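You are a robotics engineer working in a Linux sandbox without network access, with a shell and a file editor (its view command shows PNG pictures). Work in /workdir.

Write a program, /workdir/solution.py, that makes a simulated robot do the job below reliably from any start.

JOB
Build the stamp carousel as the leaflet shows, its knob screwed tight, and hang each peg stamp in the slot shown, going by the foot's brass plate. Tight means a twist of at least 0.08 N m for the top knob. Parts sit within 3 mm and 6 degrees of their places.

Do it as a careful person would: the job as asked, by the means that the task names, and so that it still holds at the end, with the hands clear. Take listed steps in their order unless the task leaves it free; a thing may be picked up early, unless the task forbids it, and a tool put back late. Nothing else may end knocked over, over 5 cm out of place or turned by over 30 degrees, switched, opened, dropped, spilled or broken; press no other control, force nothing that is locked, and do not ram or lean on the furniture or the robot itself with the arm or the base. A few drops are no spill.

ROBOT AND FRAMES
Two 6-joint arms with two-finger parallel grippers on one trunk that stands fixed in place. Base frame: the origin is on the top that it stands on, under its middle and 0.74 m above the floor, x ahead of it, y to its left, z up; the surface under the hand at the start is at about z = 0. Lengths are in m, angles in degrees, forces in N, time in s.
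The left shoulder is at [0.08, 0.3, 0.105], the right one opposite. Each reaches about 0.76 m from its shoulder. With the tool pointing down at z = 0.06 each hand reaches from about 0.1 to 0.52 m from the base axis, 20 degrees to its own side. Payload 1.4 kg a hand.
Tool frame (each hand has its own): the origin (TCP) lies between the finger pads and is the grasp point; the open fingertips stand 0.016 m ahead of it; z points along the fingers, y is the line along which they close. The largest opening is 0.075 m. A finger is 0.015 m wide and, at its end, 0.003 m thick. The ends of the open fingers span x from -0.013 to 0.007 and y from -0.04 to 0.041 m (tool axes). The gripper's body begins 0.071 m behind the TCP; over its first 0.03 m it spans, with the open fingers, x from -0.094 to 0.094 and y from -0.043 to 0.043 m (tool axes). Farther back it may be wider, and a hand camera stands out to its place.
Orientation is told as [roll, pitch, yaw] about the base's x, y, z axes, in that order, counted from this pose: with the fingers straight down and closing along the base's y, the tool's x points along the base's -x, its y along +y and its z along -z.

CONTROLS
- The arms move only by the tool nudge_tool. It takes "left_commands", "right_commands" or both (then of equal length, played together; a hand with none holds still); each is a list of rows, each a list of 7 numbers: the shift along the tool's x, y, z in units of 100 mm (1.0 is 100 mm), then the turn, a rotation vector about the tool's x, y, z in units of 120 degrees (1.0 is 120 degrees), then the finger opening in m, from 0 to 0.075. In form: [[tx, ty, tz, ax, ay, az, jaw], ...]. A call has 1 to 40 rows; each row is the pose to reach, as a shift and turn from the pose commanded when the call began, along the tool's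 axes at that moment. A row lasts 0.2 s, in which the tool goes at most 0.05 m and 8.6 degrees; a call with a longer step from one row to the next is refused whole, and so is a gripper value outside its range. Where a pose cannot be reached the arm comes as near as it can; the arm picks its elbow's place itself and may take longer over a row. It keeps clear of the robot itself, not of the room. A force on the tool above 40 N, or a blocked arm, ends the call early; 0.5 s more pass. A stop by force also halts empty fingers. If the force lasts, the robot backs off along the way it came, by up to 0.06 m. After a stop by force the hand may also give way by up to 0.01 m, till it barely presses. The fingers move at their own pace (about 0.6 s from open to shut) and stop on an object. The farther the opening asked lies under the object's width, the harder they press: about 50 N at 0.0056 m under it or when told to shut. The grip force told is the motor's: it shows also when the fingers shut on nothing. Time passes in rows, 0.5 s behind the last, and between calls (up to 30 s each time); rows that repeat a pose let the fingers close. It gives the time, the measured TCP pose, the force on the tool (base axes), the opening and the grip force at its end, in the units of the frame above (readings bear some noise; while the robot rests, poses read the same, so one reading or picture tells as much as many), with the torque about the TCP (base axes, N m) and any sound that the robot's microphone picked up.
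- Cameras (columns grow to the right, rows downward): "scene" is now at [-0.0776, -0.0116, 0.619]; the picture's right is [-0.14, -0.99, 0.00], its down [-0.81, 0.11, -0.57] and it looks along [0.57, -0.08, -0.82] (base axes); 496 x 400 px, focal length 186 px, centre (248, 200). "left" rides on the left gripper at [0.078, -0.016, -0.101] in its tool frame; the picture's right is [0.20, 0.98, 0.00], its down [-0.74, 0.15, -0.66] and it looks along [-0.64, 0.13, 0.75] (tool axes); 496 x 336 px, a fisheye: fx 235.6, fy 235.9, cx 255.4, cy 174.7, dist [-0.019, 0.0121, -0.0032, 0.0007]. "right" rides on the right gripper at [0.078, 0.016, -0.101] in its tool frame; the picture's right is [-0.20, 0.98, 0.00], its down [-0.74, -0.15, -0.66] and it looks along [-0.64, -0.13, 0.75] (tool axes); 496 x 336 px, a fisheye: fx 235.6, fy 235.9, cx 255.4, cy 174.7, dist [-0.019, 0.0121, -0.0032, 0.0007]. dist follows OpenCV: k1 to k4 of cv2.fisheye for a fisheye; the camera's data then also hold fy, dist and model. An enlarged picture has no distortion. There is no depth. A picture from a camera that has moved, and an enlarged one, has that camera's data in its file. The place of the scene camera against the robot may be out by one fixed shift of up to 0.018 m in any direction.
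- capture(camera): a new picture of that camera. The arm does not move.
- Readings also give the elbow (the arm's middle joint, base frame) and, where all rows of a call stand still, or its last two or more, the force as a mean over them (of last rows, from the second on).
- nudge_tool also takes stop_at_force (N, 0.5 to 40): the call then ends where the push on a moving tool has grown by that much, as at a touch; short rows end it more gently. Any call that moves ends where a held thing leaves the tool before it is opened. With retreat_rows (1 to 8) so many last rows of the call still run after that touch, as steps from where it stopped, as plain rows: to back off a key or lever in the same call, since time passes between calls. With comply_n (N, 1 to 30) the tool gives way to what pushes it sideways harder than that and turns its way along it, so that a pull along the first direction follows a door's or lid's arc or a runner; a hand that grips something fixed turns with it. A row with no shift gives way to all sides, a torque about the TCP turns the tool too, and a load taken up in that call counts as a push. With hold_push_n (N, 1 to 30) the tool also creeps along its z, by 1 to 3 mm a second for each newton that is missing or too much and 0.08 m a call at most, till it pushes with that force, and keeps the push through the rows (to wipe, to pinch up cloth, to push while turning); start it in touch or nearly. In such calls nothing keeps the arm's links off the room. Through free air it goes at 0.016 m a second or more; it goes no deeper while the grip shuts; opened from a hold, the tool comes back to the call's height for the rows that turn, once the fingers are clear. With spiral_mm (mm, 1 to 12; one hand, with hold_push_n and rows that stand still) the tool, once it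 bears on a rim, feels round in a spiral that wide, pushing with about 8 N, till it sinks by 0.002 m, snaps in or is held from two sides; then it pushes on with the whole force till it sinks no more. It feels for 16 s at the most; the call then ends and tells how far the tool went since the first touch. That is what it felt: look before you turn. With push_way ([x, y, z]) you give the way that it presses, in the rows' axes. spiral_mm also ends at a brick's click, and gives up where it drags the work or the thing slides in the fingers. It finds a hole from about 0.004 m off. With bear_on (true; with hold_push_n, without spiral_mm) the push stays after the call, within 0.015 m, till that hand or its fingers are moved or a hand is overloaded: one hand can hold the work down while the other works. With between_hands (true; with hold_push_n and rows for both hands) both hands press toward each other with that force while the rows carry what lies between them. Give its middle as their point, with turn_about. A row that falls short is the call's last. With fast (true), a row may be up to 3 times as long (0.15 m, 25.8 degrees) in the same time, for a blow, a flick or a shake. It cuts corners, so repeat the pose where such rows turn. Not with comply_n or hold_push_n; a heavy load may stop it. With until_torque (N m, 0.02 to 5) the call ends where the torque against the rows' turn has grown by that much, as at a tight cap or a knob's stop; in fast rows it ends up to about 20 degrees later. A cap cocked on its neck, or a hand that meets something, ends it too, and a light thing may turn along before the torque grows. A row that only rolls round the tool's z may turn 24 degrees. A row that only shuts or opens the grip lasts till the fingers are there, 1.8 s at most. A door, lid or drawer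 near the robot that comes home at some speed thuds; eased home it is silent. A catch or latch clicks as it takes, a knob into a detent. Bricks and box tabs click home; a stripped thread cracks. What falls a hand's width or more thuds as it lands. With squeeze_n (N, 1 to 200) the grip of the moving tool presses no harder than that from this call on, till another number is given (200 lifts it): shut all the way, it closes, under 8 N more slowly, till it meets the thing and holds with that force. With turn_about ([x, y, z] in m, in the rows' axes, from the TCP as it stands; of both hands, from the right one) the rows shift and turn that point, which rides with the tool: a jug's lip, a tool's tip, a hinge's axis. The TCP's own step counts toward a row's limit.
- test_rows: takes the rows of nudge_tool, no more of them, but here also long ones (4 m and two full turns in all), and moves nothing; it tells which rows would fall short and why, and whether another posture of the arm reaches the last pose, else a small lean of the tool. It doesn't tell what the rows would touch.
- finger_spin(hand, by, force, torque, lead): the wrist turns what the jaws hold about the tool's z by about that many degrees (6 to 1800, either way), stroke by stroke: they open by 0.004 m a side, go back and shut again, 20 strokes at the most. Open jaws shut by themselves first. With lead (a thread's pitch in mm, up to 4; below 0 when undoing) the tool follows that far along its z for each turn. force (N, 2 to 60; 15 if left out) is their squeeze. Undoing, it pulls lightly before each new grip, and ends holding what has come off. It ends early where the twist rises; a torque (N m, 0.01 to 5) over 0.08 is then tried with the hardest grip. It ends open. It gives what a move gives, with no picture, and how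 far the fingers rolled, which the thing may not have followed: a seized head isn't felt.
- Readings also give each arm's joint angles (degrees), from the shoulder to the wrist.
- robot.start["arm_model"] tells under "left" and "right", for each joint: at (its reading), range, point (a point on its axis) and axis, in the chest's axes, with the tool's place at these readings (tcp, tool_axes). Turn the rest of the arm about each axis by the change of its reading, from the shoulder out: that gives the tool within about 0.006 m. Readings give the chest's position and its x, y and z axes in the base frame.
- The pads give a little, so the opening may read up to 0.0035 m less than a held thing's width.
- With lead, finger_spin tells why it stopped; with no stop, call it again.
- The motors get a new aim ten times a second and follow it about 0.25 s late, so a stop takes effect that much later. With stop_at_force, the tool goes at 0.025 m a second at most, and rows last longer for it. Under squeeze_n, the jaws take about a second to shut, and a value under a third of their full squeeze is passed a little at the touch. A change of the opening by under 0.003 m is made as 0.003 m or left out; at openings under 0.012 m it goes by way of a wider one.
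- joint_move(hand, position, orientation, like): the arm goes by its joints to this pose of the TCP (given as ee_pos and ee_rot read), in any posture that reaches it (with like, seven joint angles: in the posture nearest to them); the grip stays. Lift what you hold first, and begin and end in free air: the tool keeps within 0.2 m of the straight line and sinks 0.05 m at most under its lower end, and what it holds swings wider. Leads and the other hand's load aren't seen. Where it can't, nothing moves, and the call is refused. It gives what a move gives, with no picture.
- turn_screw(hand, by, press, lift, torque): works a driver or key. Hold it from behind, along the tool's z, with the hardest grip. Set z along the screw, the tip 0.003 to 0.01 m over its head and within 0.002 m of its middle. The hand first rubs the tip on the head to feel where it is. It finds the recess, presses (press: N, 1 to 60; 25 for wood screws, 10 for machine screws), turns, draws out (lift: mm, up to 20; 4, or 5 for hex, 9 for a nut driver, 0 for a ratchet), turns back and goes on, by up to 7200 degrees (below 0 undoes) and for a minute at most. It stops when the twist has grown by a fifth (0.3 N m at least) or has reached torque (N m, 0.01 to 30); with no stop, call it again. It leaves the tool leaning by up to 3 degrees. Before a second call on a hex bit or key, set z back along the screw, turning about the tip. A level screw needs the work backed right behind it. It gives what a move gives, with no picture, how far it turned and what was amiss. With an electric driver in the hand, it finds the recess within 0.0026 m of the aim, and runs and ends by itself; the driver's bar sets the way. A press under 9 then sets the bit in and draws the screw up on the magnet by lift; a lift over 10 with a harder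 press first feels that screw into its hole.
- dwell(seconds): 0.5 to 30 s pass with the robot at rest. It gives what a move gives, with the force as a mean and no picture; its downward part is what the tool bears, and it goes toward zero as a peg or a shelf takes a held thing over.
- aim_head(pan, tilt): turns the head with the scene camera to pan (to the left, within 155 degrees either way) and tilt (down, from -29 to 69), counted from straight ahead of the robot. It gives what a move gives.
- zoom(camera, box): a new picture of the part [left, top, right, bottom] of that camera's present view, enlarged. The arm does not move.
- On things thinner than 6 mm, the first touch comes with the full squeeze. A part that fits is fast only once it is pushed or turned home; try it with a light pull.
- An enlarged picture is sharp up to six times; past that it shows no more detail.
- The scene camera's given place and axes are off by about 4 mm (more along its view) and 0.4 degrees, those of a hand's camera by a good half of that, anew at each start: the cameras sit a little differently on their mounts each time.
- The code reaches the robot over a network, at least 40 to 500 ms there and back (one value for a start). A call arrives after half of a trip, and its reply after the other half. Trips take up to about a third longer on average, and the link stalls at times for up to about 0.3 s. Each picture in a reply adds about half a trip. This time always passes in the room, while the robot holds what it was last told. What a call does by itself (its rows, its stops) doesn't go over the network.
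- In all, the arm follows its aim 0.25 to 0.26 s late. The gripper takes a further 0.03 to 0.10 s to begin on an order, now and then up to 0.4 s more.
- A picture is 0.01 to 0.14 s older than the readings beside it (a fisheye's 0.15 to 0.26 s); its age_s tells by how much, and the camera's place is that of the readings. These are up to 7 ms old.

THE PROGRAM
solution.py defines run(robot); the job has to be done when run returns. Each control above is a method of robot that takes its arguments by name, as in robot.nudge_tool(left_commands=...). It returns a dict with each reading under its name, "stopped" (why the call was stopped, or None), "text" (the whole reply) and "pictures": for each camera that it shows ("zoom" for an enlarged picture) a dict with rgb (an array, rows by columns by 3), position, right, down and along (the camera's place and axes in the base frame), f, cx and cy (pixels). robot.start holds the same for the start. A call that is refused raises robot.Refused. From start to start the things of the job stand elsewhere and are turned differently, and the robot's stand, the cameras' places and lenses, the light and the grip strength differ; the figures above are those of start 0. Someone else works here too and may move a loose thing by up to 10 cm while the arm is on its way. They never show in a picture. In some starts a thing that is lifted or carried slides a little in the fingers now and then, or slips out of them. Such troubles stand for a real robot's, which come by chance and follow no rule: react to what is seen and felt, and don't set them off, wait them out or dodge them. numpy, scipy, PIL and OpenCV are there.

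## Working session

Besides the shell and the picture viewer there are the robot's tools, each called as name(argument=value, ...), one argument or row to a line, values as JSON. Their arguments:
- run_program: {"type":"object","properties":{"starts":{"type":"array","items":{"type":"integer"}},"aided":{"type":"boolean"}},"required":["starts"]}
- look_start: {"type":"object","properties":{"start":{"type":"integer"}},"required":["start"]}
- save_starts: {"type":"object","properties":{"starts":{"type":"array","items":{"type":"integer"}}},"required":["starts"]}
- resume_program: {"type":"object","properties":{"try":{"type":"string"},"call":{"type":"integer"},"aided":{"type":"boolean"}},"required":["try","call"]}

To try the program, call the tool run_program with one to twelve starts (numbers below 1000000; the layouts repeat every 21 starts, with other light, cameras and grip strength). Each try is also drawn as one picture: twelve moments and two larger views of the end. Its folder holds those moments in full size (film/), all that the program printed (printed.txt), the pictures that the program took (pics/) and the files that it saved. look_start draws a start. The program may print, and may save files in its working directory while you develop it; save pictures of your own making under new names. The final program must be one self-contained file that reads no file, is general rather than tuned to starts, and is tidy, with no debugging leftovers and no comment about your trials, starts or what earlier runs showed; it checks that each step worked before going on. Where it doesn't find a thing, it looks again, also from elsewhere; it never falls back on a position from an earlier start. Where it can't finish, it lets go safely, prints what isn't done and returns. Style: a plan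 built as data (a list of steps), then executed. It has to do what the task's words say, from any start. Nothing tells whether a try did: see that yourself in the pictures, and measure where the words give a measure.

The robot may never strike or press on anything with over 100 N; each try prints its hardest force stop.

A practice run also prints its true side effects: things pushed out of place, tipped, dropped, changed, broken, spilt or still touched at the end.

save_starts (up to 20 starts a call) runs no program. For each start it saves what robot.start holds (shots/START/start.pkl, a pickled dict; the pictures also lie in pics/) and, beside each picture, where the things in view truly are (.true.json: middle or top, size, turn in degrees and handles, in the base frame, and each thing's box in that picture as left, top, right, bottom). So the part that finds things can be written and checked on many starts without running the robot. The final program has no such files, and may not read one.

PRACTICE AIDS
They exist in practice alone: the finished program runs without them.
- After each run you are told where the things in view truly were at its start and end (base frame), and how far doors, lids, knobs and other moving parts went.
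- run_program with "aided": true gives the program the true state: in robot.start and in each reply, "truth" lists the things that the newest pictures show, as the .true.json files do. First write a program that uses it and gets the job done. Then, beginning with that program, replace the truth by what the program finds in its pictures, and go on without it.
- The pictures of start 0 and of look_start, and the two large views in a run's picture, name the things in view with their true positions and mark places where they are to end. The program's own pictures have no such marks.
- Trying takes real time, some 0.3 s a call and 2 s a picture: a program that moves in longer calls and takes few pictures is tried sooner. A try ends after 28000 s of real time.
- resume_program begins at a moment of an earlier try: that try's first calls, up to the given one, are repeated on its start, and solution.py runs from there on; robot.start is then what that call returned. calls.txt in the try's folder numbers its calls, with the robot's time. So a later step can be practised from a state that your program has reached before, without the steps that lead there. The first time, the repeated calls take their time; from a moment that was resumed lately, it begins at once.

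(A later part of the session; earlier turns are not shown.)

```bash
cd /workdir && cat src/n_plan.py && cat dev.py
```

```text
# ---------------------------------------------------------------- the plan

# The ways of fitting a part: its kind of seat, the skill that fits it, and the skill that finishes and confirms it.
THREADING = SpindleSeat, Worker.thread, Worker.confirm_threaded
HANGING = SlotSeat, Worker.hang, Worker.confirm_hung
SCREWING = StudSeat, Worker.start_knob, Worker.tighten


class Job:
    """Any one of these parts is to go to a seat."""

    def __init__(self, name, choices, way, *place):
        self.name, self.choices, self.place = name, choices, place
        self.seat_kind, self.fit, self.finish = way
        self.part, self.looks, self.misses, self.done = None, 0, 0, False

    def seat(self, world, part):
        return self.seat_kind(world, part, *self.place)


def make_plan():
    """The leaflet's steps in their order. The jobs within one step may go in any order."""
    collars, sleeves = ('collar1', 'collar2'), ('sleeve1', 'sleeve2')
    return [
        [Job('the lower collar', collars, THREADING, 12 * MM)],
        [Job('the lower sleeve', sleeves, THREADING, 20 * MM)],
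        [Job('the large wheel', ['lwheel'], THREADING, 56 * MM)],
        [Job(f'the large {colour} stamp', [colour], HANGING, 'lwheel', slot) for slot, colour in enumerate(LARGE)],
        [Job('the upper sleeve', sleeves, THREADING, 74 * MM)],
        [Job('the small wheel', ['swheel'], THREADING, 110 * MM)],
        [Job(f'the small {colour} stamp', [colour], HANGING, 'swheel', slot) for slot, colour in enumerate(SMALL)],
        [Job('the upper collar', collars, THREADING, 128 * MM)],
        [Job('the knob', ['knob'], SCREWING, 136 * MM)],
    ]


class Builder(Worker):
    """Carries out the plan."""
    ATTEMPTS = 8

    def part_for(self, job):
        """The job's part: the one on its seat or in a hand, else the one on the table that is nearest to the foot."""
        if job.part and job.part.mounted and job.part.known:
            return job.part
        parts = [part for part in map(self.world.parts.get, job.choices) if part.known and not part.mounted]
        if not parts or not self.world.foot.known:
            raise Trouble('a part is not found')
        return min(parts, key=lambda part: (not part.held, self.from_foot(part)))

    def from_foot(self, part):
        return norm(self.world.pose(part).p - self.world.pose(self.world.foot).p)

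    def in_order(self, jobs):
        """The jobs that are not done, one by one: next is that whose part is nearest to the foot, of those whose seat is free."""
        def rank(job):
            try:
                part = self.part_for(job)
            except Trouble:
                return 2, 0
            return bool(job.seat(self.world, part).blockers()), self.from_foot(part)

        waiting = [job for job in jobs if not job.done]
        while waiting:
            yield waiting.pop(waiting.index(min(waiting, key=rank)))

    def spare_seats(self, part):
        """Places on the table for a part, each with its arm. It stays the way up that it is; a lying one is laid across."""
        world, pose = self.world, self.world.pose(part)
        slope = -pose.axis @ part.parent.pose.axis if part.held else pose.axis[2]
        rest = Pose() if slope > 0.7 else on_its_side(part) if slope > -0.75 else on_its_head(part)
        for arm in [part.parent] if part.held else sorted(self.arms, key=lambda arm: norm(arm.shoulder - pose.p)):
            for place in spare_places(world, part, arm):
                for across in vec(80, -80)[:1 + (abs(rest.axis[2]) < 0.5)] * DEG:
                    yield arm, TableSeat(Space(world, [part]), Pose(place, rot_z(azimuth(place - arm.shoulder) + across)) @ rest)

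    def set_aside(self, part):
        """Moves a part, or puts a held one down, to a roomy place."""
        for arm, seat in list(self.spare_seats(part)):
            if not part.held:
                pick = choose_pick(self.world, part, seat, [arm])
                if not pick:
                    continue
                self.take(part, pick)
            choice = choose_turn(seat, [self.grip_on(part)])
            if choice:
                return self.put_down(part, seat, *choice)
        raise Trouble(f'there is no way to set {part.name} aside')

    def empty_hands(self, but=None):
        for part in filter(None, map(self.load, self.arms)):
            if part is not but:
                self.set_aside(part)

    def make_room(self, plan):
        """Goes through the plan in thought, and sets aside the parts that the growing carousel would shut in."""
        world, shut_in = self.world, []
        self.empty_hands()
        with world.supposing():
            for job in (job for step in plan for job in self.in_order(step)):
                part = self.part_for(job)
                seat = job.seat(world, part)
                if world.parts['lwheel'].mounted and self.from_foot(part) < 0.18:
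                    pick = choose_pick(world, part, seat, self.arms)
                    if not pick or pick.crowding > 8:
                        shut_in.append(part)
                world.put(part, seat.parent, seat.home, np.zeros(6))
        for part in shut_in:
            self.set_aside(part)

    def pick_for(self, job, part):
        world, seat = self.world, job.seat(self.world, part)
        return choose_pick(world, part, seat if upright(world.pose(part)) else OtherHand(world, part, seat), self.arms)

    def fetch(self, job, part):
        """Frees the job's seat and takes its part."""
        world = self.world
        while job.seat(world, part).blockers():
            self.set_aside(job.seat(world, part).blockers()[0])
        if part.name == 'lwheel' or part.last_place is not None and not part.keyed:
            self.examine(part)
        pick = self.pick_for(job, part)
        if not pick:
            self.set_aside(part)
            raise Trouble(f'{part.name} was hard to reach')
        self.take(part, pick)

    def mount(self, job, part):
        """Brings the job's part to its seat. Returns the arm that did it."""
        if part.held and job.misses >= 2:
            self.set_aside(part)
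            part.last_place = self.world.pose(part).p
        if not part.held:
            job.misses = 0
            self.fetch(job, part)
        seat = job.seat(self.world, part)
        ready = not seat.blockers() and (self.grip_on(part).from_above or self.pass_over(part, seat))
        choice = ready and choose_turn(seat, [self.grip_on(part)])
        if not choice:
            self.set_aside(part)
            raise Trouble(f'{part.name} needs another grip')
        job.part, job.looks, job.misses = part, 0, job.misses + 1
        job.fit(self, part, seat, *choice)
        return choice[0].arm

    def revisit(self, job, part):
        """Brings a hand over a part that is on its seat. Returns that arm."""
        seat = job.seat(self.world, part)
        grip, turn = self.grip_at(part, seat)
        self.hover(grip.arm, grip.tool(seat.over, turn), grip.ajar)
        return grip.arm

    def attempt(self, job):
        """Fits the job's part and makes sure of it. A part that went home by feel, and that two looks do not refute, counts."""
        world, part = self.world, self.part_for(job)
        self.empty_hands(but=part)
        arm = self.revisit(job, part) if part.mounted else self.mount(job, part)
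        seat = job.seat(world, part)
        seen, job.looks = job.finish(self, part, seat, arm), job.looks + 1
        if seen is False:
            if not part.keyed:
                self.seek_fallen(part)
            raise Trouble(f'{part.name} is not seen on its seat')
        if seen is None and job.looks < 2:
            raise Trouble(f'{part.name} needs a second look')
        job.done = True

    def seek_fallen(self, part):
        """Looks on the table for a part that was not seen on its seat. If it is not there, the seat has to be looked at again."""
        place = part.parent, self.world.local(part), HUNG, part.pivot
        self.world.lose(part)
        try:
            self.recover()
        finally:
            if not part.known:
                self.world.put(part, *place)

    def recover(self):
        """Brings the hands into free air and looks for missing parts."""
        for arm in self.arms:
            self.back_out(arm)
        if self.world.unknown():
            self.survey()

    def persist(self, name, action, *arguments):
        """Tries an action till it works or the attempts are used up, shunning the poses at which it went wrong."""
        self.steady = set()
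        for arm in self.arms:
            arm.target, arm.mishaps = None, []
        for attempt in range(self.ATTEMPTS):
            try:
                if attempt:
                    self.recover()
                return action(*arguments)
            except Trouble as trouble:
                print(f'{name}: {trouble}')
                for arm in self.arms:
                    arm.target, arm.mishaps = None, arm.mishaps + [arm.target] * bool(arm.target)

    def inspect(self, jobs):
        """Looks at the carousel from the head, and reopens the jobs whose stamps seem to have left their seats."""
        world = self.world
        self.park_both()
        seen = world.measure(world.zoom('scene', world.pose(world.foot)(SPINDLE_TOP / 2 * UP), 0.22))
        for job in jobs:
            if job.done and job.seat_kind is SlotSeat and (seen.get(job.part.name) is False or self.off_seat(job.part, job.seat(world, job.part)) > 2.5 * MM):
                job.done = False

    def complete(self, jobs):
        """Works through the jobs, inspects them and mends what is amiss. Tells whether all are done."""
        for job in self.in_order(jobs):
            self.persist(job.name, self.attempt, job)
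        if len(jobs) > 1:
            self.persist('the inspection', self.inspect, jobs)
            for job in self.in_order(jobs):
                self.persist(job.name, self.attempt, job)
        return all(job.done for job in jobs)

    def wind_up(self):
        self.recover()
        self.empty_hands()
        self.park_both()

    def build(self, plan):
        jobs = [job for step in plan for job in step]
        self.persist('finding the parts', self.get_ready)
        self.persist('making room', self.make_room, plan)
        for step in plan + [jobs]:
            if not self.complete(step):
                break
        self.persist('clearing the hands', self.wind_up)
        undone = [job.name for job in jobs if not job.done]
        print('Not done: ' + ', '.join(undone) if undone else 'The carousel is built.')


def run(robot):
    Builder(World(robot)).build(make_plan())

# ======== dev helpers
import pickle, time, os, traceback
class Logged:
    def __init__(s, robot):
        s.robot=robot; s.start=robot.start; s.Refused=robot.Refused; s.log=[]; s.n=0
    def __getattr__(s, name):
        f=getattr(s.robot,name)
        def g(**kw):
            t=time.time(); s.n+=1
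            r=f(**kw)
            k={a:b for a,b in r.items() if a not in('pictures',)}
            k['pictures']={c:{a:b for a,b in p.items() if a!='rgb'} for c,p in r.get('pictures',{}).items()}
            s.log.append((name,kw,k,time.time()-t))
            return r
        return g
    def save(s): pickle.dump(s.log,open('log.pkl','wb'))
OFFLINE=os.path.basename(os.getcwd())=='workdir'; SNAP=True
_LOG=open('/dev/null' if OFFLINE else 'dev.txt','w')
def note(*a): print(*a,file=_LOG,flush=True)
np.set_printoptions(precision=1,suppress=True,linewidth=200)
_U=np.repeat([1e3,57.3],3)
def _overlay(w,s):
    view=s.view; im=(255*(view.rgb[:,:,::-1]/255.)**0.7).astype('u1'); x=w.belief.x
    for o in outlines(view,w.camera(s.camera,view,x)[0],{k:b[:2] for k,b in w.bodies(s.camera,x).items()}):
        if o.piece.material=='robot' or o.piece.kind=='rim': continue
        for p in o.uv[o.free]: cv2.circle(im,tuple(np.round(p*8).astype(int)),5,(0,255,0),-1,cv2.LINE_AA,3)
    return im
_measure=World.measure
def _m(w,s,*a,**k):
    if k.get('aligned') or OFFLINE: return _measure(w,s,*a,**k)
    os.makedirs('m',exist_ok=True); n=w.robot.n
    if SNAP: st=state_of(w); st['P']=st['P']; st['camera']=s.camera; st['names']=a[0] if a else None; pickle.dump(st,open(f'm/{n:04d}.pkl','wb'))
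    before=w.frames(w.belief.x); v=_measure(w,s,*a,**k); after=w.frames(w.belief.x)
    cv2.imwrite(f'm/{n:04d}.jpg',_overlay(w,s))
    t=f'{n} see {s.camera} {"zoom" if s.view.dist is None else "full"} n={sum(x.found for x in w.tallies.values()):.0f} low='+','.join(f'{k}:{x.share:.2f}/{x.count:.0f}'+'!'*(v.get(k)==False) for k,x in w.tallies.items() if x.share<0.65 and x.count>6)
    for a in w.arms.values():
        if a.name==s.camera: t+=f' dtool={before[a][0].twist_to(after[a][0])*_U}'
    for p in w.parts.values():
        if p.known and isinstance(p.parent,Arm):
            L=w.local(p); F=w.pose(w.foot).inverse()@w.pose(p); sp=w.tallies.get(p.name,Tally()); sp=sp.share,sp.count
            t+=f' held {p.name} {sp[0]:.2f}/{sp[1]:.0f} off={w.belief.x[w.belief.at[p.name]]*_U} onfoot={F.p*1e3} lean={F.axis[:2]*57.3}'+(f' yaw={azimuth(F.R[:,0])/DEG:.1f}' if p.keyed else '')
    note(t); return v
World.measure=_m
_play=Mover.play
def _r(m,arm,aims,**k):
    def log(stopped):
        r=[e for e in m.world.robot.log[-2:] if e[0]=='nudge_tool'][-1][2]
        note(f"{m.world.robot.n} move {arm.name} {len(aims)} t={r['clock']} at={arm.pose.p*1e3} miss={arm.reading.twist_to(aims[-1])*_U} w={arm.opening*1e3:.1f} F={r[arm.name+'_wrist_force']} T={r[arm.name+'_torque']}",r['stopped'] or '',r.get('sound') or r.get('sounds') or [l for l in r['text'].split('\n') if 'sound' in l or 'hear' in l] or '')
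    try: r=_play(m,arm,aims,**k)
    except Trouble: log(None); raise
    log(r); return r
Mover.play=_r
_print=print
def print(*a,**k):
    if 'file' not in k and not OFFLINE: note('PRINT',*a)
    _print(*a,**k)
_take=Worker.take
def _t(k,part,pick):
    note('=====',part.name,pick.grip.arm.name,'tilt %.0f spin %.0f cost %.1f/%.1f'%(pick.grip.tilt/DEG,pick.spin/DEG,pick.cost,pick.crowding),'at',k.world.pose(part).p*1e3,'out',pick.way_out*1e3); return _take(k,part,pick)
Worker.take=_t
_find=Finder.find; _best=Finder.best
def _b(f,part,rests):
    r=_best(f,part,rests); f.scores[part.name]=max(f.scores.get(part.name,0),r[0]); return r
def _f(f,parts):
    parts=list(parts); f.scores={}; _find(f,parts); w=f.world
    note('find',f.sighting.camera,' '.join(f"{p.name}:{f.scores[p.name]:.2f}"+(f'@{w.pose(p).p*1e3}{w.pose(p).axis}' if p.known and p.last_place is not None else '') for p in parts))
Finder.find=_f; Finder.best=_b
_do=Builder.persist
def _d(k,name,action,*args):
    t=time.time(); c=time.process_time(); n=k.world.robot.n; _do(k,name,action,*args); w=k.world
    job=args[0] if args and isinstance(args[0],Job) else None
    use='calls %d real %.0f cpu %.0f'%(w.robot.n-n,time.time()-t,time.process_time()-c)
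    if job and job.done:
        L=w.local(job.part); home=job.seat(w,job.part).home; v=Pose(job.part.pivot*UP); d=(home@v).inverse()@L@v
        W=w.parts['swheel' if w.parts['swheel'].mounted else 'lwheel']
        note('DONE',job.name,'off',d.p*1e3,rotvec(d.R)/DEG,'wheel',rotvec(w.local(W).R)/DEG if W.mounted else '',use)
    else: note('FAILED' if job else 'END',name,use)
    checkpoint(k,name)
Builder.persist=_d
_glide=Mover.glide
PLAN=make_plan()
def _pp(p): return p.p,p.R
def state_of(w,worker=None):
    return dict(x=w.belief.x.copy(),P=w.belief.P.astype('f8' if worker else 'f4'),white=w.white,fence=w.fence,n=w.robot.n,
        views={k:dict(v.__dict__,rgb=None,stated=(v.stated.p,v.stated.R)) for k,v in w.full_view.items()},
        parts={k:(p.parent.name if p.parent else None,(p.rest.p,p.rest.R) if p.rest is not None else None) for k,p in w.parts.items()},
        extra={k:{a:b for a,b in p.__dict__.items() if isinstance(b,(bool,int,float,str)) or a=='last_place'} for k,p in w.parts.items()},
        readings={k:(a.reading.p,a.reading.R,a.joints,a.opening) for k,a in w.arms.items()},
        commands={k:(_pp(a.command),a.droop.copy(),[_pp(p) for p in a.way_back]) for k,a in w.arms.items()},
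        jobs={j.name:j.part.name for s in PLAN for j in s if j.part},done={j.name:j.done for s in PLAN for j in s},
        arms={k:(a.lag,a.base_angle,a.mount.p,a.mount.R,a.jaw) for k,a in w.arms.items()})
def set_state(w,st,wk=None):
    w.belief.x,w.belief.P,w.white,w.fence=st['x'].copy(),st['P'].astype(float),st['white'],st['fence']
    for k,d in st['views'].items(): v=View.__new__(View); v.__dict__=dict(d,stated=Pose(*d['stated'])); w.full_view[k]=v
    for k,(par,rest) in st['parts'].items():
        p=w.parts[k]; p.parent=w.arms.get(par) or w.parts.get(par); p.rest=rest and Pose(*rest); p.__dict__.update(st.get('extra',{}).get(k,{}))
    for k,(lag,b,p,R,j) in st['arms'].items():
        a=w.arms[k]; a.lag,a.base_angle,a.mount,a.jaw=lag,b,Pose(p,R),j
        if 'readings' in st: r=st['readings'][k]; a.reading,a.joints,a.opening=Pose(r[0],r[1]),r[2],r[3]
        a.mishaps=[]; a.held_width=a.opening
        if 'commands' in st: c=st['commands'][k]; a.command,a.droop,a.way_back=Pose(*c[0]),c[1].copy(),[Pose(*p) for p in c[2]]
    for s in PLAN:
        for j in s: j.part=w.parts.get(st.get('jobs',{}).get(j.name)); j.done=st.get('done',{}).get(j.name,bool(j.part and j.part.mounted)); j.looks=0
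def checkpoint(worker,label):
    w=worker.world; w.call('dwell',seconds=0.5)
    pickle.dump(state_of(w,worker),open(f'ck{w.robot.n}.pkl','wb')); note('CHECKPOINT',w.robot.n,label); w.robot.save()
def restore(robot,run,n):
    st=pickle.load(open(f'/workdir/runs/{run}/ck{n}.pkl','rb')); first=robot.start
    robot.start=pickle.load(open(f'/workdir/runs/{run}/start.pkl','rb')); pickle.dump(robot.start,open('start.pkl','wb'))
    open('first.txt','w').write(str(n)); w=World(robot); robot.n=n; wk=Builder(w); set_state(w,st,wk)
    return wk
def begin(robot):
    pickle.dump(dict(robot.start),open('start.pkl','wb')); return Builder(World(robot))
START=int(os.getcwd().split('start')[-1]) if 'start' in os.path.basename(os.getcwd()) else -1
def tb(): return 'CRASH '+'\n'.join(l[:150] for l in traceback.format_exc().split('\n') if not set(l.strip())<=set('~^'))
def run(robot):
    robot=Logged(robot)
    try: begin(robot).build(PLAN)
    except Exception: note(tb()); _print('CRASH')
    finally: robot.save()
def go_on(k):
    jobs=[j for s in PLAN for j in s]
    for step in PLAN+[jobs]:
        if not all(j.done for j in step) or step is jobs:
            if not k.complete(step): break
    k.persist('clearing the hands',k.wind_up); print([j.name for j in jobs if not j.done])
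```

```bash
cd /workdir && cat src/g_world.py && cat src/h_find.py
```

```text
# ---------------------------------------------------------------- what the robot believes

SCENE_DOUBT = [10 * MM] * 3 + [0.4 * DEG] * 3


class Trouble(Exception):
    """Something is not as the step expects it."""


def table_doubt(part, pose, shift, turn):
    return [shift, shift, 0, 0, 0, turn if part.keyed or abs(pose.axis[2]) < 0.5 else 0]


class Part:
    """A part rests on its parent: the table (None), another part, or the arm that holds it."""

    def __init__(self, name):
        self.name, self.shape = name, shape_of(name)
        self.kind = 'lstamp' if name in LARGE else 'sstamp' if name in SMALL else name.rstrip('12')
        self.parent, self.rest, self.pivot, self.last_place = None, None, 0.0, None
        self.middle = max(piece.points[:, 2].max() for piece in self.shape) / 2
        self.keyed = name in ('foot', 'lwheel', 'swheel')

    @property
    def known(self):
        return self.rest is not None and (not isinstance(self.parent, Part) or self.parent.known)

    @property
    def loose(self):
        return self.known and self.parent is None

    @property
    def held(self):
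        return self.known and isinstance(self.parent, Arm)

    @property
    def mounted(self):
        return self.rest is not None and isinstance(self.parent, Part)

    @property
    def slack(self):
        """How far a touch may move the part on its parent."""
        if self.parent is None:
            return self.doubt(*table_doubt(self, self.rest, 2, 2))
        if self.held:
            return self.doubt(3, 0.3, 3, 1.5, 7, 1.5)
        return self.doubt(1, 1, 0.4, 1, 1, 2 * self.keyed)

    def doubt(self, *sigma):
        """The covariance of a shift (mm) and a turn (degrees) about the point at which the part is held or hangs."""
        mix = np.diag(np.repeat([MM, DEG], 3) * sigma)
        mix[:3, 3:] = skew(self.rest.axis * self.pivot) @ mix[3:, 3:]
        return mix @ mix.T


class Sighting:
    """A picture, made ready for fitting."""

    def __init__(self, camera, view, white):
        self.camera, self.view = camera, view
        self.image = cv2.GaussianBlur((view.rgb / white).astype(np.float32), (0, 0), 0.6)


def table_colour(view):
    """The table's colour in a picture: the lighter of the untinted pixels where the table should be."""
    grid = np.stack(np.meshgrid(np.arange(0.12, 0.52, 0.004), np.arange(-0.3, 0.3, 0.004), [0.0]), -1).reshape(-1, 3)
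    X = view.stated.inverse()(grid)
    uv = view.project(X)
    colours = sample(view.rgb.astype(np.float32), uv[view.shows(uv) & (X[:, 2] > 0)])
    tint = colours / colours.mean(1, keepdims=True).clip(1)
    colours = colours[np.linalg.norm(tint - np.median(tint, 0), axis=1) < 0.1]
    light = colours.mean(1)
    return np.median(colours[(light >= np.percentile(light, 45)) & (light <= np.percentile(light, 90))], 0)


class World:
    """The robot's controls and cameras, and one joint estimate of cameras, arms and parts."""

    def __init__(self, robot):
        self.robot, self.belief = robot, Belief()
        self.belief.reset('scene', SCENE_DOUBT)
        self.arms = {name: Arm(name, self.belief, robot.start) for name in ('left', 'right')}
        self.parts = {name: Part(name) for name in PART_NAMES}
        for name in PART_NAMES:
            self.belief.reset(name, np.zeros(6))
        self.foot = self.parts['foot']
        self.white, self.full_view, self.fence = {}, {}, fence_around([(0.5, 0.3), (0.5, -0.3)])

    def call(self, control, **arguments):
        try:
            reply = getattr(self.robot, control)(**arguments)
        except self.robot.Refused as refusal:
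            raise Trouble(f'{control} was refused: {refusal}') from None
        if 'left_ee_pos' in reply:
            for arm in self.arms.values():
                arm.read(reply)
        return reply

    # -- poses

    def frames(self, x):
        """Pose and slopes of the table (None), both tools and every known part."""
        frames = {None: (Pose(), np.zeros((6, len(x))))}
        frames.update({arm: arm.tool(x) for arm in self.arms.values()})
        for part in self.parts.values():
            if part.known:
                frames[part] = carried(frames[part.parent], part.rest, x, self.belief.at[part.name])
        return frames

    def pose(self, thing):
        return self.frames(self.belief.x)[thing][0]

    def local(self, part):
        """A part's pose on its parent."""
        return part.rest.nudged(self.belief.x[self.belief.at[part.name]])

    def put(self, part, parent, rest, sigma, pivot=0.0):
        """Notes that a part rests on a parent, within this shift (mm) and turn (degrees) about its pivot."""
        part.parent, part.rest, part.pivot = parent, rest, pivot
        self.belief.reset(part.name, part.doubt(*sigma))

    def lay(self, part, pose, shift, turn):
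        """Notes that a part rests on the table."""
        self.put(part, None, pose, table_doubt(part, pose, shift, turn), part.middle)

    def unsettle(self, part, *sigma):
        """Notes that a part may have moved on its parent by this shift (mm) and turn (degrees)."""
        self.belief.loosen(part.name, part.doubt(*sigma))

    def lose(self, part):
        """Notes that a part is not where it was thought to be."""
        part.last_place = self.pose(part).p
        self.forget(part)

    def forget(self, part):
        part.parent, part.rest = None, None

    @contextmanager
    def supposing(self):
        """Within it parts may be put elsewhere; afterwards all is as before."""
        x, P = self.belief.x.copy(), self.belief.P.copy()
        places = {part: (part.parent, part.rest, part.pivot) for part in self.parts.values()}
        try:
            yield
        finally:
            self.belief.x, self.belief.P = x, P
            for part, place in places.items():
                part.parent, part.rest, part.pivot = place

    def unknown(self):
        return [part for part in self.parts.values() if part.rest is None]

    def camera(self, name, view, x):
        if name == 'scene':
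            return carried((Pose(), np.zeros((6, len(x)))), view.stated, x, self.belief.at['scene'])
        arm = self.arms[name]
        return carried(arm.tool(x), Pose(arm.mount.p, arm.reading.R.T @ view.stated.R), x, self.belief.at[name + ' eye'])

    def bodies(self, camera, x):
        frames = self.frames(x)
        bodies = {part.name: (part.shape, *frames[part]) for part in self.parts.values() if part.known}
        for arm in self.arms.values():
            bodies.update(arm.bodies(frames[arm], own_camera=arm.name == camera))
        return bodies

    # -- pictures

    def sighting(self, camera, view):
        if camera not in self.white:
            self.white[camera] = table_colour(view)
        return Sighting(camera, view, self.white[camera])

    def capture(self, camera):
        self.full_view[camera] = View(self.call('capture', camera=camera)['pictures'][camera])
        return self.sighting(camera, self.full_view[camera])

    def zoom(self, camera, point, width):
        """An enlarged picture that shows about this width around a point."""
        view = self.full_view[camera]
        if camera == 'scene':
            place = self.camera(camera, view, self.belief.x)[0]
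        else:
            arm = self.arms[camera]
            place = arm.pose @ arm.mount.nudged(self.belief.x[self.belief.at[camera + ' eye']])
        X = place.inverse()(point)
        half = np.clip(width * view.f[0] / norm(X), 83, 300) / 2 * vec(1, view.height / view.width if camera == 'scene' else 1)
        centre = np.clip(view.project(X), half, vec(view.width, view.height) - half)
        reply = self.call('zoom', camera=camera, box=[float(v) for v in np.r_[centre - half, centre + half]])
        return self.sighting(camera, View(reply['pictures']['zoom']))

    def panorama(self):
        """The whole work area in six enlarged pictures of the scene camera, joined."""
        view = self.full_view['scene']
        size = vec(view.width, view.height) * view.f[0] / 1080
        corner = view.project(view.stated.inverse()(vec(0.29, 0, 0))) - size * [1.5, 1]
        tiles = [[self.call('zoom', camera='scene', box=[float(v) for v in np.r_[corner + size * [i, j], corner + size * [i + 1, j + 1]]])
                  ['pictures']['zoom'] for i in range(3)] for j in range(2)]
        joined = np.vstack([np.hstack([tile['rgb'] for tile in row]) for row in tiles])
        return self.sighting('scene', View(dict(tiles[0][0], rgb=joined)))

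    def fit(self, sighting, names, P=None, aligned=False):
        return fit_picture(self.belief.x, self.belief.P if P is None else P, sighting.view, sighting.image,
                           lambda x: self.camera(sighting.camera, sighting.view, x), lambda x: self.bodies(sighting.camera, x),
                           names, aligned)

    def fit_alone(self, sighting, part):
        """How well a part suits a picture if nothing else may move, and its best pose on its parent. Learns nothing."""
        at, alone = self.belief.at[part.name], np.zeros_like(self.belief.P)
        alone[at, at] = self.belief.P[at, at]
        x, _, tallies = self.fit(sighting, [part.name], alone)
        return tallies.get(part.name, Tally()), part.rest.nudged(x[at])

    def measure(self, sighting, names=None, aligned=False):
        """Learns from a picture. Returns {name: True or False} for the bodies that it confirms or refutes."""
        names = names or [part.name for part in self.parts.values() if part.known]
        x, P, tallies = self.fit(sighting, names, aligned=aligned)
        poor = [name for name, tally in tallies.items() if tally.share < 0.6]
        if poor:
            good, nudged = [name for name in tallies if name not in poor], {}
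            for name in poor:
                if name in self.parts and tallies[name].count > 10:
                    slack = {name: self.parts[name].slack}
                    tally = self.fit(sighting, good + [name], self.belief.loosened({**nudged, **slack}), aligned)[2].get(name, Tally())
                    if tally.share > max(0.7, tallies[name].share + 0.15) and tally.found > 10:
                        good, nudged, tallies[name] = good + [name], {**nudged, **slack}, tally
            x, P, _ = self.fit(sighting, [name for name in tallies if tallies[name].share > 0.5], self.belief.loosened(nudged), aligned)
        self.belief.x, self.belief.P = x, P
        self.tallies = tallies
        return {name: bool(tally.share > 0.5) for name, tally in tallies.items()
                if tally.share > 0.5 and tally.found > 5 or tally.share < 0.35 and tally.against > max(6, 0.45 * tally.count)}
# ---------------------------------------------------------------- finding parts

WORK_AREA = ((0.07, 0.55), (-0.41, 0.41))


def probes(part):
    """Points within the part's main pieces, by material, the most telling material first."""
    groups = {}
    for piece in part.shape:
        if piece.kind != 'mark' and piece.material not in ('steel', 'rubber') and piece.radius > 0.012:
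            reach = np.abs(piece.points[:, :2]).max()
            rings = ((0.35, 0), (0.6, 0), (0.92, 0)) if reach > 0.03 else ((0.8, -0.7), (0.8, 0.7))
            groups[piece.material] = np.vstack([circle(out * reach, piece.centre[2] + up * piece.half_height, 10) for out, up in rings])
    return sorted(groups.items(), key=lambda item: (item[0] in ('white', 'grey'), item[0] == ('hub' if part.keyed else 'wood')))


def on_its_side(part):
    """The pose in which a part lies on the table over the origin, pointing along x."""
    points = np.vstack([piece.points for piece in part.shape]) - part.middle * UP
    R = max((rot_y(angle) for angle in np.arange(88, 100) * DEG), key=lambda R: (points @ R[2]).min())
    return Pose(-(points @ R[2]).min() * UP, R) @ Pose(-part.middle * UP)


def on_its_head(part):
    return Pose(2 * part.middle * UP, rot_x(np.pi))


def toppled(part):
    """The poses in which a part can come to rest over the origin after a fall."""
    sides = [Pose(R=rot_z(angle)) @ on_its_side(part) for angle in np.arange(0, 360, 20) * DEG]
    return [] if part.keyed else sides + [on_its_head(part)] * (part.name == 'knob')


class Finder:
    """Looks in one picture for parts whose place is not known."""

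    def __init__(self, world, sighting, area):
        self.world, self.sighting, self.maps = world, sighting, {}
        self.grid = np.stack(np.meshgrid(*(np.arange(low, high, 3 * MM) for low, high in area), [0.0]), -1).reshape(-1, 3)
        self.update()

    def update(self):
        """Notes which pixels are explained by what is known."""
        world, view = self.world, self.sighting.view
        self.camera = world.camera(self.sighting.camera, view, world.belief.x)[0]
        bodies = {name: body[:2] for name, body in world.bodies(self.sighting.camera, world.belief.x).items()}
        self.taken = np.zeros((view.height, view.width), np.uint8)
        for outline in outlines(view, self.camera, bodies):
            self.taken |= outline.mask(view, 1)

    def suits(self, material, points):
        """How well the colours at each set of points suit the material, leaving out those that are hidden."""
        if material not in self.maps:
            faces = ('wood', 'rubber') if material == 'wood' else (material,)
            self.maps[material] = np.max([likeness(self.sighting.image, face) for face in faces], 0).astype(np.float32)
        X = self.camera.inverse()(points)
        uv = self.sighting.view.project(X)
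        clear = (sample(self.taken, uv) == 0) & self.sighting.view.shows(uv) & (X[..., 2] > 0)
        return (sample(self.maps[material], uv) * clear).sum(-1) / np.maximum(clear.sum(-1), 0.5 * clear.shape[-1])

    def candidates(self, part, rests, count):
        """The poses at which the picture's colours suit the part best."""
        groups, found = probes(part), []
        for rest in rests:
            places, score = self.grid, 1.0
            for material, points in groups:
                score = score * self.suits(material, places[:, None] + rest(points))
                places, score = places[score > 0.08], score[score > 0.08]
            material, points = groups[0]
            middle = rest(points).mean(0)
            around = circle(np.linalg.norm(rest(points) - middle, axis=1).max() + 0.02, 0, 12)
            score = score * (1 - self.suits(material, places[:, None] + middle + around))
            found += [(score[i], rest.shifted(places[i])) for i in np.argsort(-score)[:300]]
        best = []
        for score, pose in sorted(found, key=lambda item: -item[0]):
            middle = groups[0][1].mean(0)
            if len(best) < count and all(norm(pose(middle) - other(middle)) > 0.02 or pose.axis @ other.axis < 0.8 for other in best):
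                best.append(pose)
        return best

    def turned_right(self, part, pose):
        """The foot with its plate, or a wheel with its slots, where the picture has them."""
        angles = np.arange(0, 360, 2) * DEG
        if part.name == 'foot':
            material, sign, points = 'brass', 1, np.array([[x, y, DIM['foot']['h']] for x in (33, 43) for y in (-15, -8, 0, 8, 15)]) * MM
        else:
            slots, first, radius = SLOTS[part.name]
            material, sign = 'wood', -1
            points = np.array([(radius + more) * level(first + k * 2 * np.pi / slots) + 2 * MM * UP for k in range(slots) for more in (0, 0.005, 0.01)])
        shifts = [vec(x, y, 0) * MM for x in (-4, -2, 0, 2, 4) for y in (-4, -2, 0, 2, 4)]
        turned_points = np.array([points @ rot_z(a).T for a in angles])
        score = sign * self.suits(material, pose.p + np.array(shifts)[:, None, None] + turned_points)
        return Pose(pose.p, rot_z(angles[cv2.blur(score.max(0)[None].astype(np.float32), (3, 1)).argmax()]))

    def tried(self, part, pose):
        """How well the part suits the picture near this pose, and the pose at which it suits best."""
        world = self.world
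        world.lay(part, pose, 3, 4 if part.keyed else 10)
        tally, pose = world.fit_alone(self.sighting, part)
        world.forget(part)
        colour = min(self.suits(material, pose(points)) for material, points in probes(part))
        return tally.likeness * min(1, tally.count / 12) * min(1, colour / 0.35), pose

    def best(self, part, rests):
        poses = self.candidates(part, rests, 2 if part.keyed else 5 if len(rests) == 1 else 10)
        results = [self.tried(part, self.turned_right(part, pose) if part.keyed else pose) for pose in poses]
        return max(results, key=lambda result: result[0], default=(0, None))

    def find(self, parts):
        """Places those of these parts in the world that the picture shows."""
        for part in sorted(parts, key=lambda part: part.name not in LARGE):
            score, pose = self.best(part, [Pose()])
            if part.last_place is not None:
                score, pose = max((score + 0.02, pose), self.best(part, toppled(part)), key=lambda result: result[0])
            if score > 0.68:
                self.world.lay(part, pose, 100, 20)
                self.world.measure(self.sighting, [part.name], aligned=True)
                self.update()
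```

```bash
cd /workdir && cat t51.py && echo ------- && cat t31.py && echo ------ && cat lib.py && cat ed.py && cat t41.py && cat ov.sh lg.sh
```

```text
from lib import *
w=World(Replay('026_start0')); part=w.parts['yellow']
for name,xy in (('yellow',(.139,.272)),('yellow',(.155,.285)),('yellow',(.142,.234)),('yellow',(.158,.264)),('yellow',(.145,.3)),('yellow',(.135,.199)),('grey',(.171,-.289)),('grey',(.145,-.28)),('collar1',(.15,.28))):
    part=w.parts[name]; pose=Pose([*xy,0]); space=Space(w)
    for arm in w.arms.values():
        res=[]
        for tilt in range(-32,60,6):
            g=grip_from_above(arm,part,tilt*DEG); B=hand_balls(arm,g.wide); best=(-99,)
            for spin in SPINS:
                tool=g.tool(pose,spin); m=[];gp=[]
                for up in (0,0.012,0.025,g.hover):
                    T=tool.shifted(up*UP); q=arm.joints_for(T)
                    if joint_margin(q)<2.5*DEG or spare_reach(q)<0.012: break
                    pal=PALM_BALLS[arm.side]
                    if (T(pal[:,:3])[:,2]-pal[:,3]).min()<0.01: break
                    gp.append(min(elbow_room(arm,q,B),space.gaps(T,B)[1:].min())*1e3)
                else: best=max(best,(round(min(gp)),round(gp[0]),round(spin/DEG)))
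            if best[0]>-15: res.append(f'{tilt}:{best[0]}/{best[1]}@{best[2]}')
        print(name,xy,arm.name,' '.join(res))
-------
exec(open('lib.py').read())
# offline rehearsal on real 'ready' checkpoints and on the truth of saved starts
class Fake:
    def __init__(s,st): s.start=pickle.load(open(f'shots/{st}/start.pkl','rb'))
def rehearse(k,label):
    w=k.world; out=[]; t0=time.time()
    k.set_aside=lambda part: aside(part)
    def aside(b):
        for arm,s in k.spare_seats(b):
            p=choose_pick(w,b,s,[arm])
            if p: out.append(f'[{b.name}@{k.from_foot(b)*1e3:.0f}->{s.home.p[:2]} {p.cost:.0f}]'); w.lay(b,s.home,0,0); return
        out.append(f'[{b.name} STUCK]'); w.forget(b)
    plan=[[j for j in s if w.parts[j.choices[0]].known] for s in make_plan()]
    k.make_room(plan); out.append('(%.0fs)'%(time.time()-t0))
    for step in plan:
        for job in k.in_order(step):
            part=k.part_for(job)
            while job.seat(w,part).blockers(): aside(job.seat(w,part).blockers()[0])
            seat=job.seat(w,part); p=choose_pick(w,part,seat,k.arms)
            out.append(f'{part.name}:NONE' if not p else f'{part.name[:4]}:{p.grip.arm.name[0]}{p.grip.tilt/DEG:.0f},c{p.cost:.0f}/{p.crowding:.0f}'+'out'*int(p.way_out.any()))
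            w.put(part,seat.parent,seat.home,np.zeros(6))
    print(label,'%.0fs'%(time.time()-t0),' '.join(out),flush=True)
for a in sys.argv[1:]:
    if a.isdigit():
        st=int(a); w=World(Fake(st)); T=truth(st); k=Builder(w)
        for n,p in T.items(): w.lay(w.parts[n],p if w.parts[n].keyed else Pose(p.p),0,0)
        w.fence=fence_around([p.p[:2] for p in T.values()]+[(0.3,-0.33)])
        for arm in k.arms: assert route(Space(w),arm,arm.pose,parking(arm),hand_balls(arm,OPEN))
    else:
        run,n=a.split(':'); w=World(Replay(run)); set_state(w,pickle.load(open(f'runs/{run}/ck{n}.pkl','rb'))); k=Builder(w)
    rehearse(k,a)
------
import os; os.environ['OMP_NUM_THREADS']='1'; os.environ['OPENBLAS_NUM_THREADS']='1'
import pickle,json,glob,sys,time
for f in sorted(glob.glob('/workdir/src/*.py')): exec(compile(open(f).read(),f,'exec'))
from mont import mont
exec(compile(open('/workdir/dev.py').read(),'dev.py','exec'))
np.set_printoptions(precision=2,suppress=True,linewidth=200)
U=np.repeat([1e3,57.3],3)
def truth(start):
    out={}
    for t in json.load(open(f'/workdir/shots/{start}/pics/000_scene.true.json'))['things']:
        n=t['name']; w=n.split()
        k='foot' if 'foot' in n else w[1] if 'collar' in n or 'sleeve' in n or 'stamp' in n else n[0]+'wheel'
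        if k in('collar','sleeve'): k+='2' if k+'1' in out else '1'
        out[k]=Pose([t['centre'][0],t['centre'][1],0],rot_z((t['yaw']-90)*DEG))
    return out
class Replay:
    class Refused(Exception): pass
    def __init__(s,run):
        s.dir=f'/workdir/runs/{run}'; s.log=pickle.load(open(s.dir+'/log.pkl','rb')); s.n=0
        files=iter(sorted((f for f in glob.glob(s.dir+'/pics/*.png') if not os.path.basename(f).startswith('000_')),key=lambda f:int(os.path.basename(f).split('_')[0])))
        s.first=int(open(s.dir+'/dev.txt').read().split()[0])-1 if 0 else 0
        s.files={(n+1,c):next(files,None) for n,e in enumerate(s.log) for c in e[2]['pictures']}
        f=s.dir+'/start.pkl'
        s.start=pickle.load(open(f if os.path.exists(f) else f'/workdir/shots/{run.split("start")[1]}/start.pkl','rb'))
    def reply(s,n):
        name,kw,r,_=s.log[n-1]; r=dict(r)
        r['pictures']={c:dict(p,rgb=cv2.imread(s.files[n,c])[:,:,::-1]) for c,p in r['pictures'].items()}
        return r
    def __getattr__(s,name):
        def g(**kw):
            s.n+=1; assert s.log[s.n-1][0]==name,(s.n,name,s.log[s.n-1][0]); return s.reply(s.n)
        return g
def overlay(w,s,scale=1,gamma=0.7,label=False):
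    view=s.view; im=(255*(view.rgb[:,:,::-1]/255.)**gamma).astype('u1'); im=cv2.resize(im,None,fx=scale,fy=scale,interpolation=cv2.INTER_CUBIC)
    x=w.belief.x; seen=set()
    for o in outlines(view,w.camera(s.camera,view,x)[0],{k:b[:2] for k,b in w.bodies(s.camera,x).items()}):
        if o.piece.material=='robot' or o.piece.kind=='rim': continue
        for p in o.uv[o.free]: cv2.circle(im,tuple(np.round(((p+.5)*scale-.5)*8).astype(int)),6,(0,255,0),-1,cv2.LINE_AA,3)
        if label and o.name not in seen: cv2.putText(im,o.name,tuple((o.uv.max(0)*scale).astype(int)),0,0.5,(0,255,255),1); seen.add(o.name)
    return im

def snapshot(run,n,_c={}):
    """World and sighting as they were just before the measure at call n."""
    if run not in _c: _c[run]=Replay(run)
    R=_c[run]; st=pickle.load(open(f'{R.dir}/m/{n:04d}.pkl','rb')); w=World(R); set_state(w,st)
    first=int(open(R.dir+'/first.txt').read()) if os.path.exists(R.dir+'/first.txt') else 0
    pic=list(R.reply(n-first)['pictures'].values())[0]
    return w,w.sighting(st['camera'],View(pic)),st['names']
def snaps(run): return sorted(int(os.path.basename(f)[:-4]) for f in glob.glob(f'/workdir/runs/{run}/m/*.pkl'))
def verdicts(w,s,names,scale=1,gamma=0.6):
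    view=s.view; im=(255*(view.rgb[:,:,::-1]/255.)**gamma).astype('u1'); im=cv2.resize(im,None,fx=scale,fy=scale,interpolation=cv2.INTER_CUBIC)
    x=w.belief.x; cam,cs=w.camera(s.camera,view,x); B=w.bodies(s.camera,x); seen=outlines(view,cam,{k:b[:2] for k,b in B.items()})
    for name in names:
        ps=[o for o in seen if o.name==name and o.free.any()]
        if not ps: continue
        t=Trace(view,name,ps,cam,cs,*B[name][1:]); t.search(s.image,4); t.evidence(0*x,0)
        for p,f,a in zip(t.uv,t.support>0.15,t.alien): cv2.circle(im,tuple(np.round(((p+.5)*scale-.5)*8).astype(int)),9,(0,255,0) if f else (0,0,255) if a else (0,255,255),-1,cv2.LINE_AA,3)
    return im
def sub(f,a,b,cnt=1):
    f=f if '/' in f or f.endswith('.py') else __import__('glob').glob(f'/workdir/src/{f}_*.py')[0]
    s=open(f).read(); assert s.count(a)>=1,(f,a); open(f,'w').write(s.replace(a,b,cnt))
from lib import *
for a in sys.argv[1:]:
    run,ns=a.split(':'); log=pickle.load(open(f'runs/{run}/log.pkl','rb'))
    for n in ns.split(','):
        e=log[int(n)-1]; r=e[2]
        print(run,n,e[0],'|',' / '.join(l for l in r['text'].split('\n') if not any(l.startswith(k) for k in('left_','right_','chest','clock','head')))[:600])
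        for s in('left','right'):
            if s+'_commands' in e[1]: print('   ',r[s+'_ee_pos'],r[s+'_ee_rot'],r[s+'_joint angles'],r[s+'_elbow'])
#!/bin/bash
# ov.sh run-prefix: overview of troubles
for d in runs/$1_start*; do echo "== $d $(grep -c DONE $d/dev.txt) done, $(tail -n 400 $d/dev.txt | grep -o '^[0-9]* ' | tail -1) calls"; grep 'FAILED\|PRINT\|^find.*@\|CRASH\|Error' $d/dev.txt | grep -v 'is built' | cut -c1-${2:-170}; done
#!/bin/bash
# lg.sh run from to
awk -v a=$2 -v b=$3 '/^[0-9]+ /{n=$1} n>=a && n<=b' runs/$1/dev.txt | sed 's/ T=\[[^]]*\]//; s/  */ /g; s/\[ /[/g' | cut -c1-${4:-210}
```

```bash
cd /workdir; ls runs | tail -30; nproc
```

```text
019_start0
020_start1
020_start2
021_start2
022_start1
023_start1
024_start3
024_start4
024_start5
024_start6
024_start7
024_start8
025_start10
025_start11
025_start12
025_start13
025_start14
025_start15
025_start16
025_start17
025_start18
025_start19
025_start21
025_start9
026_start0
027_start0
027_start1
027_start2
027_start3
027_start4
2
```

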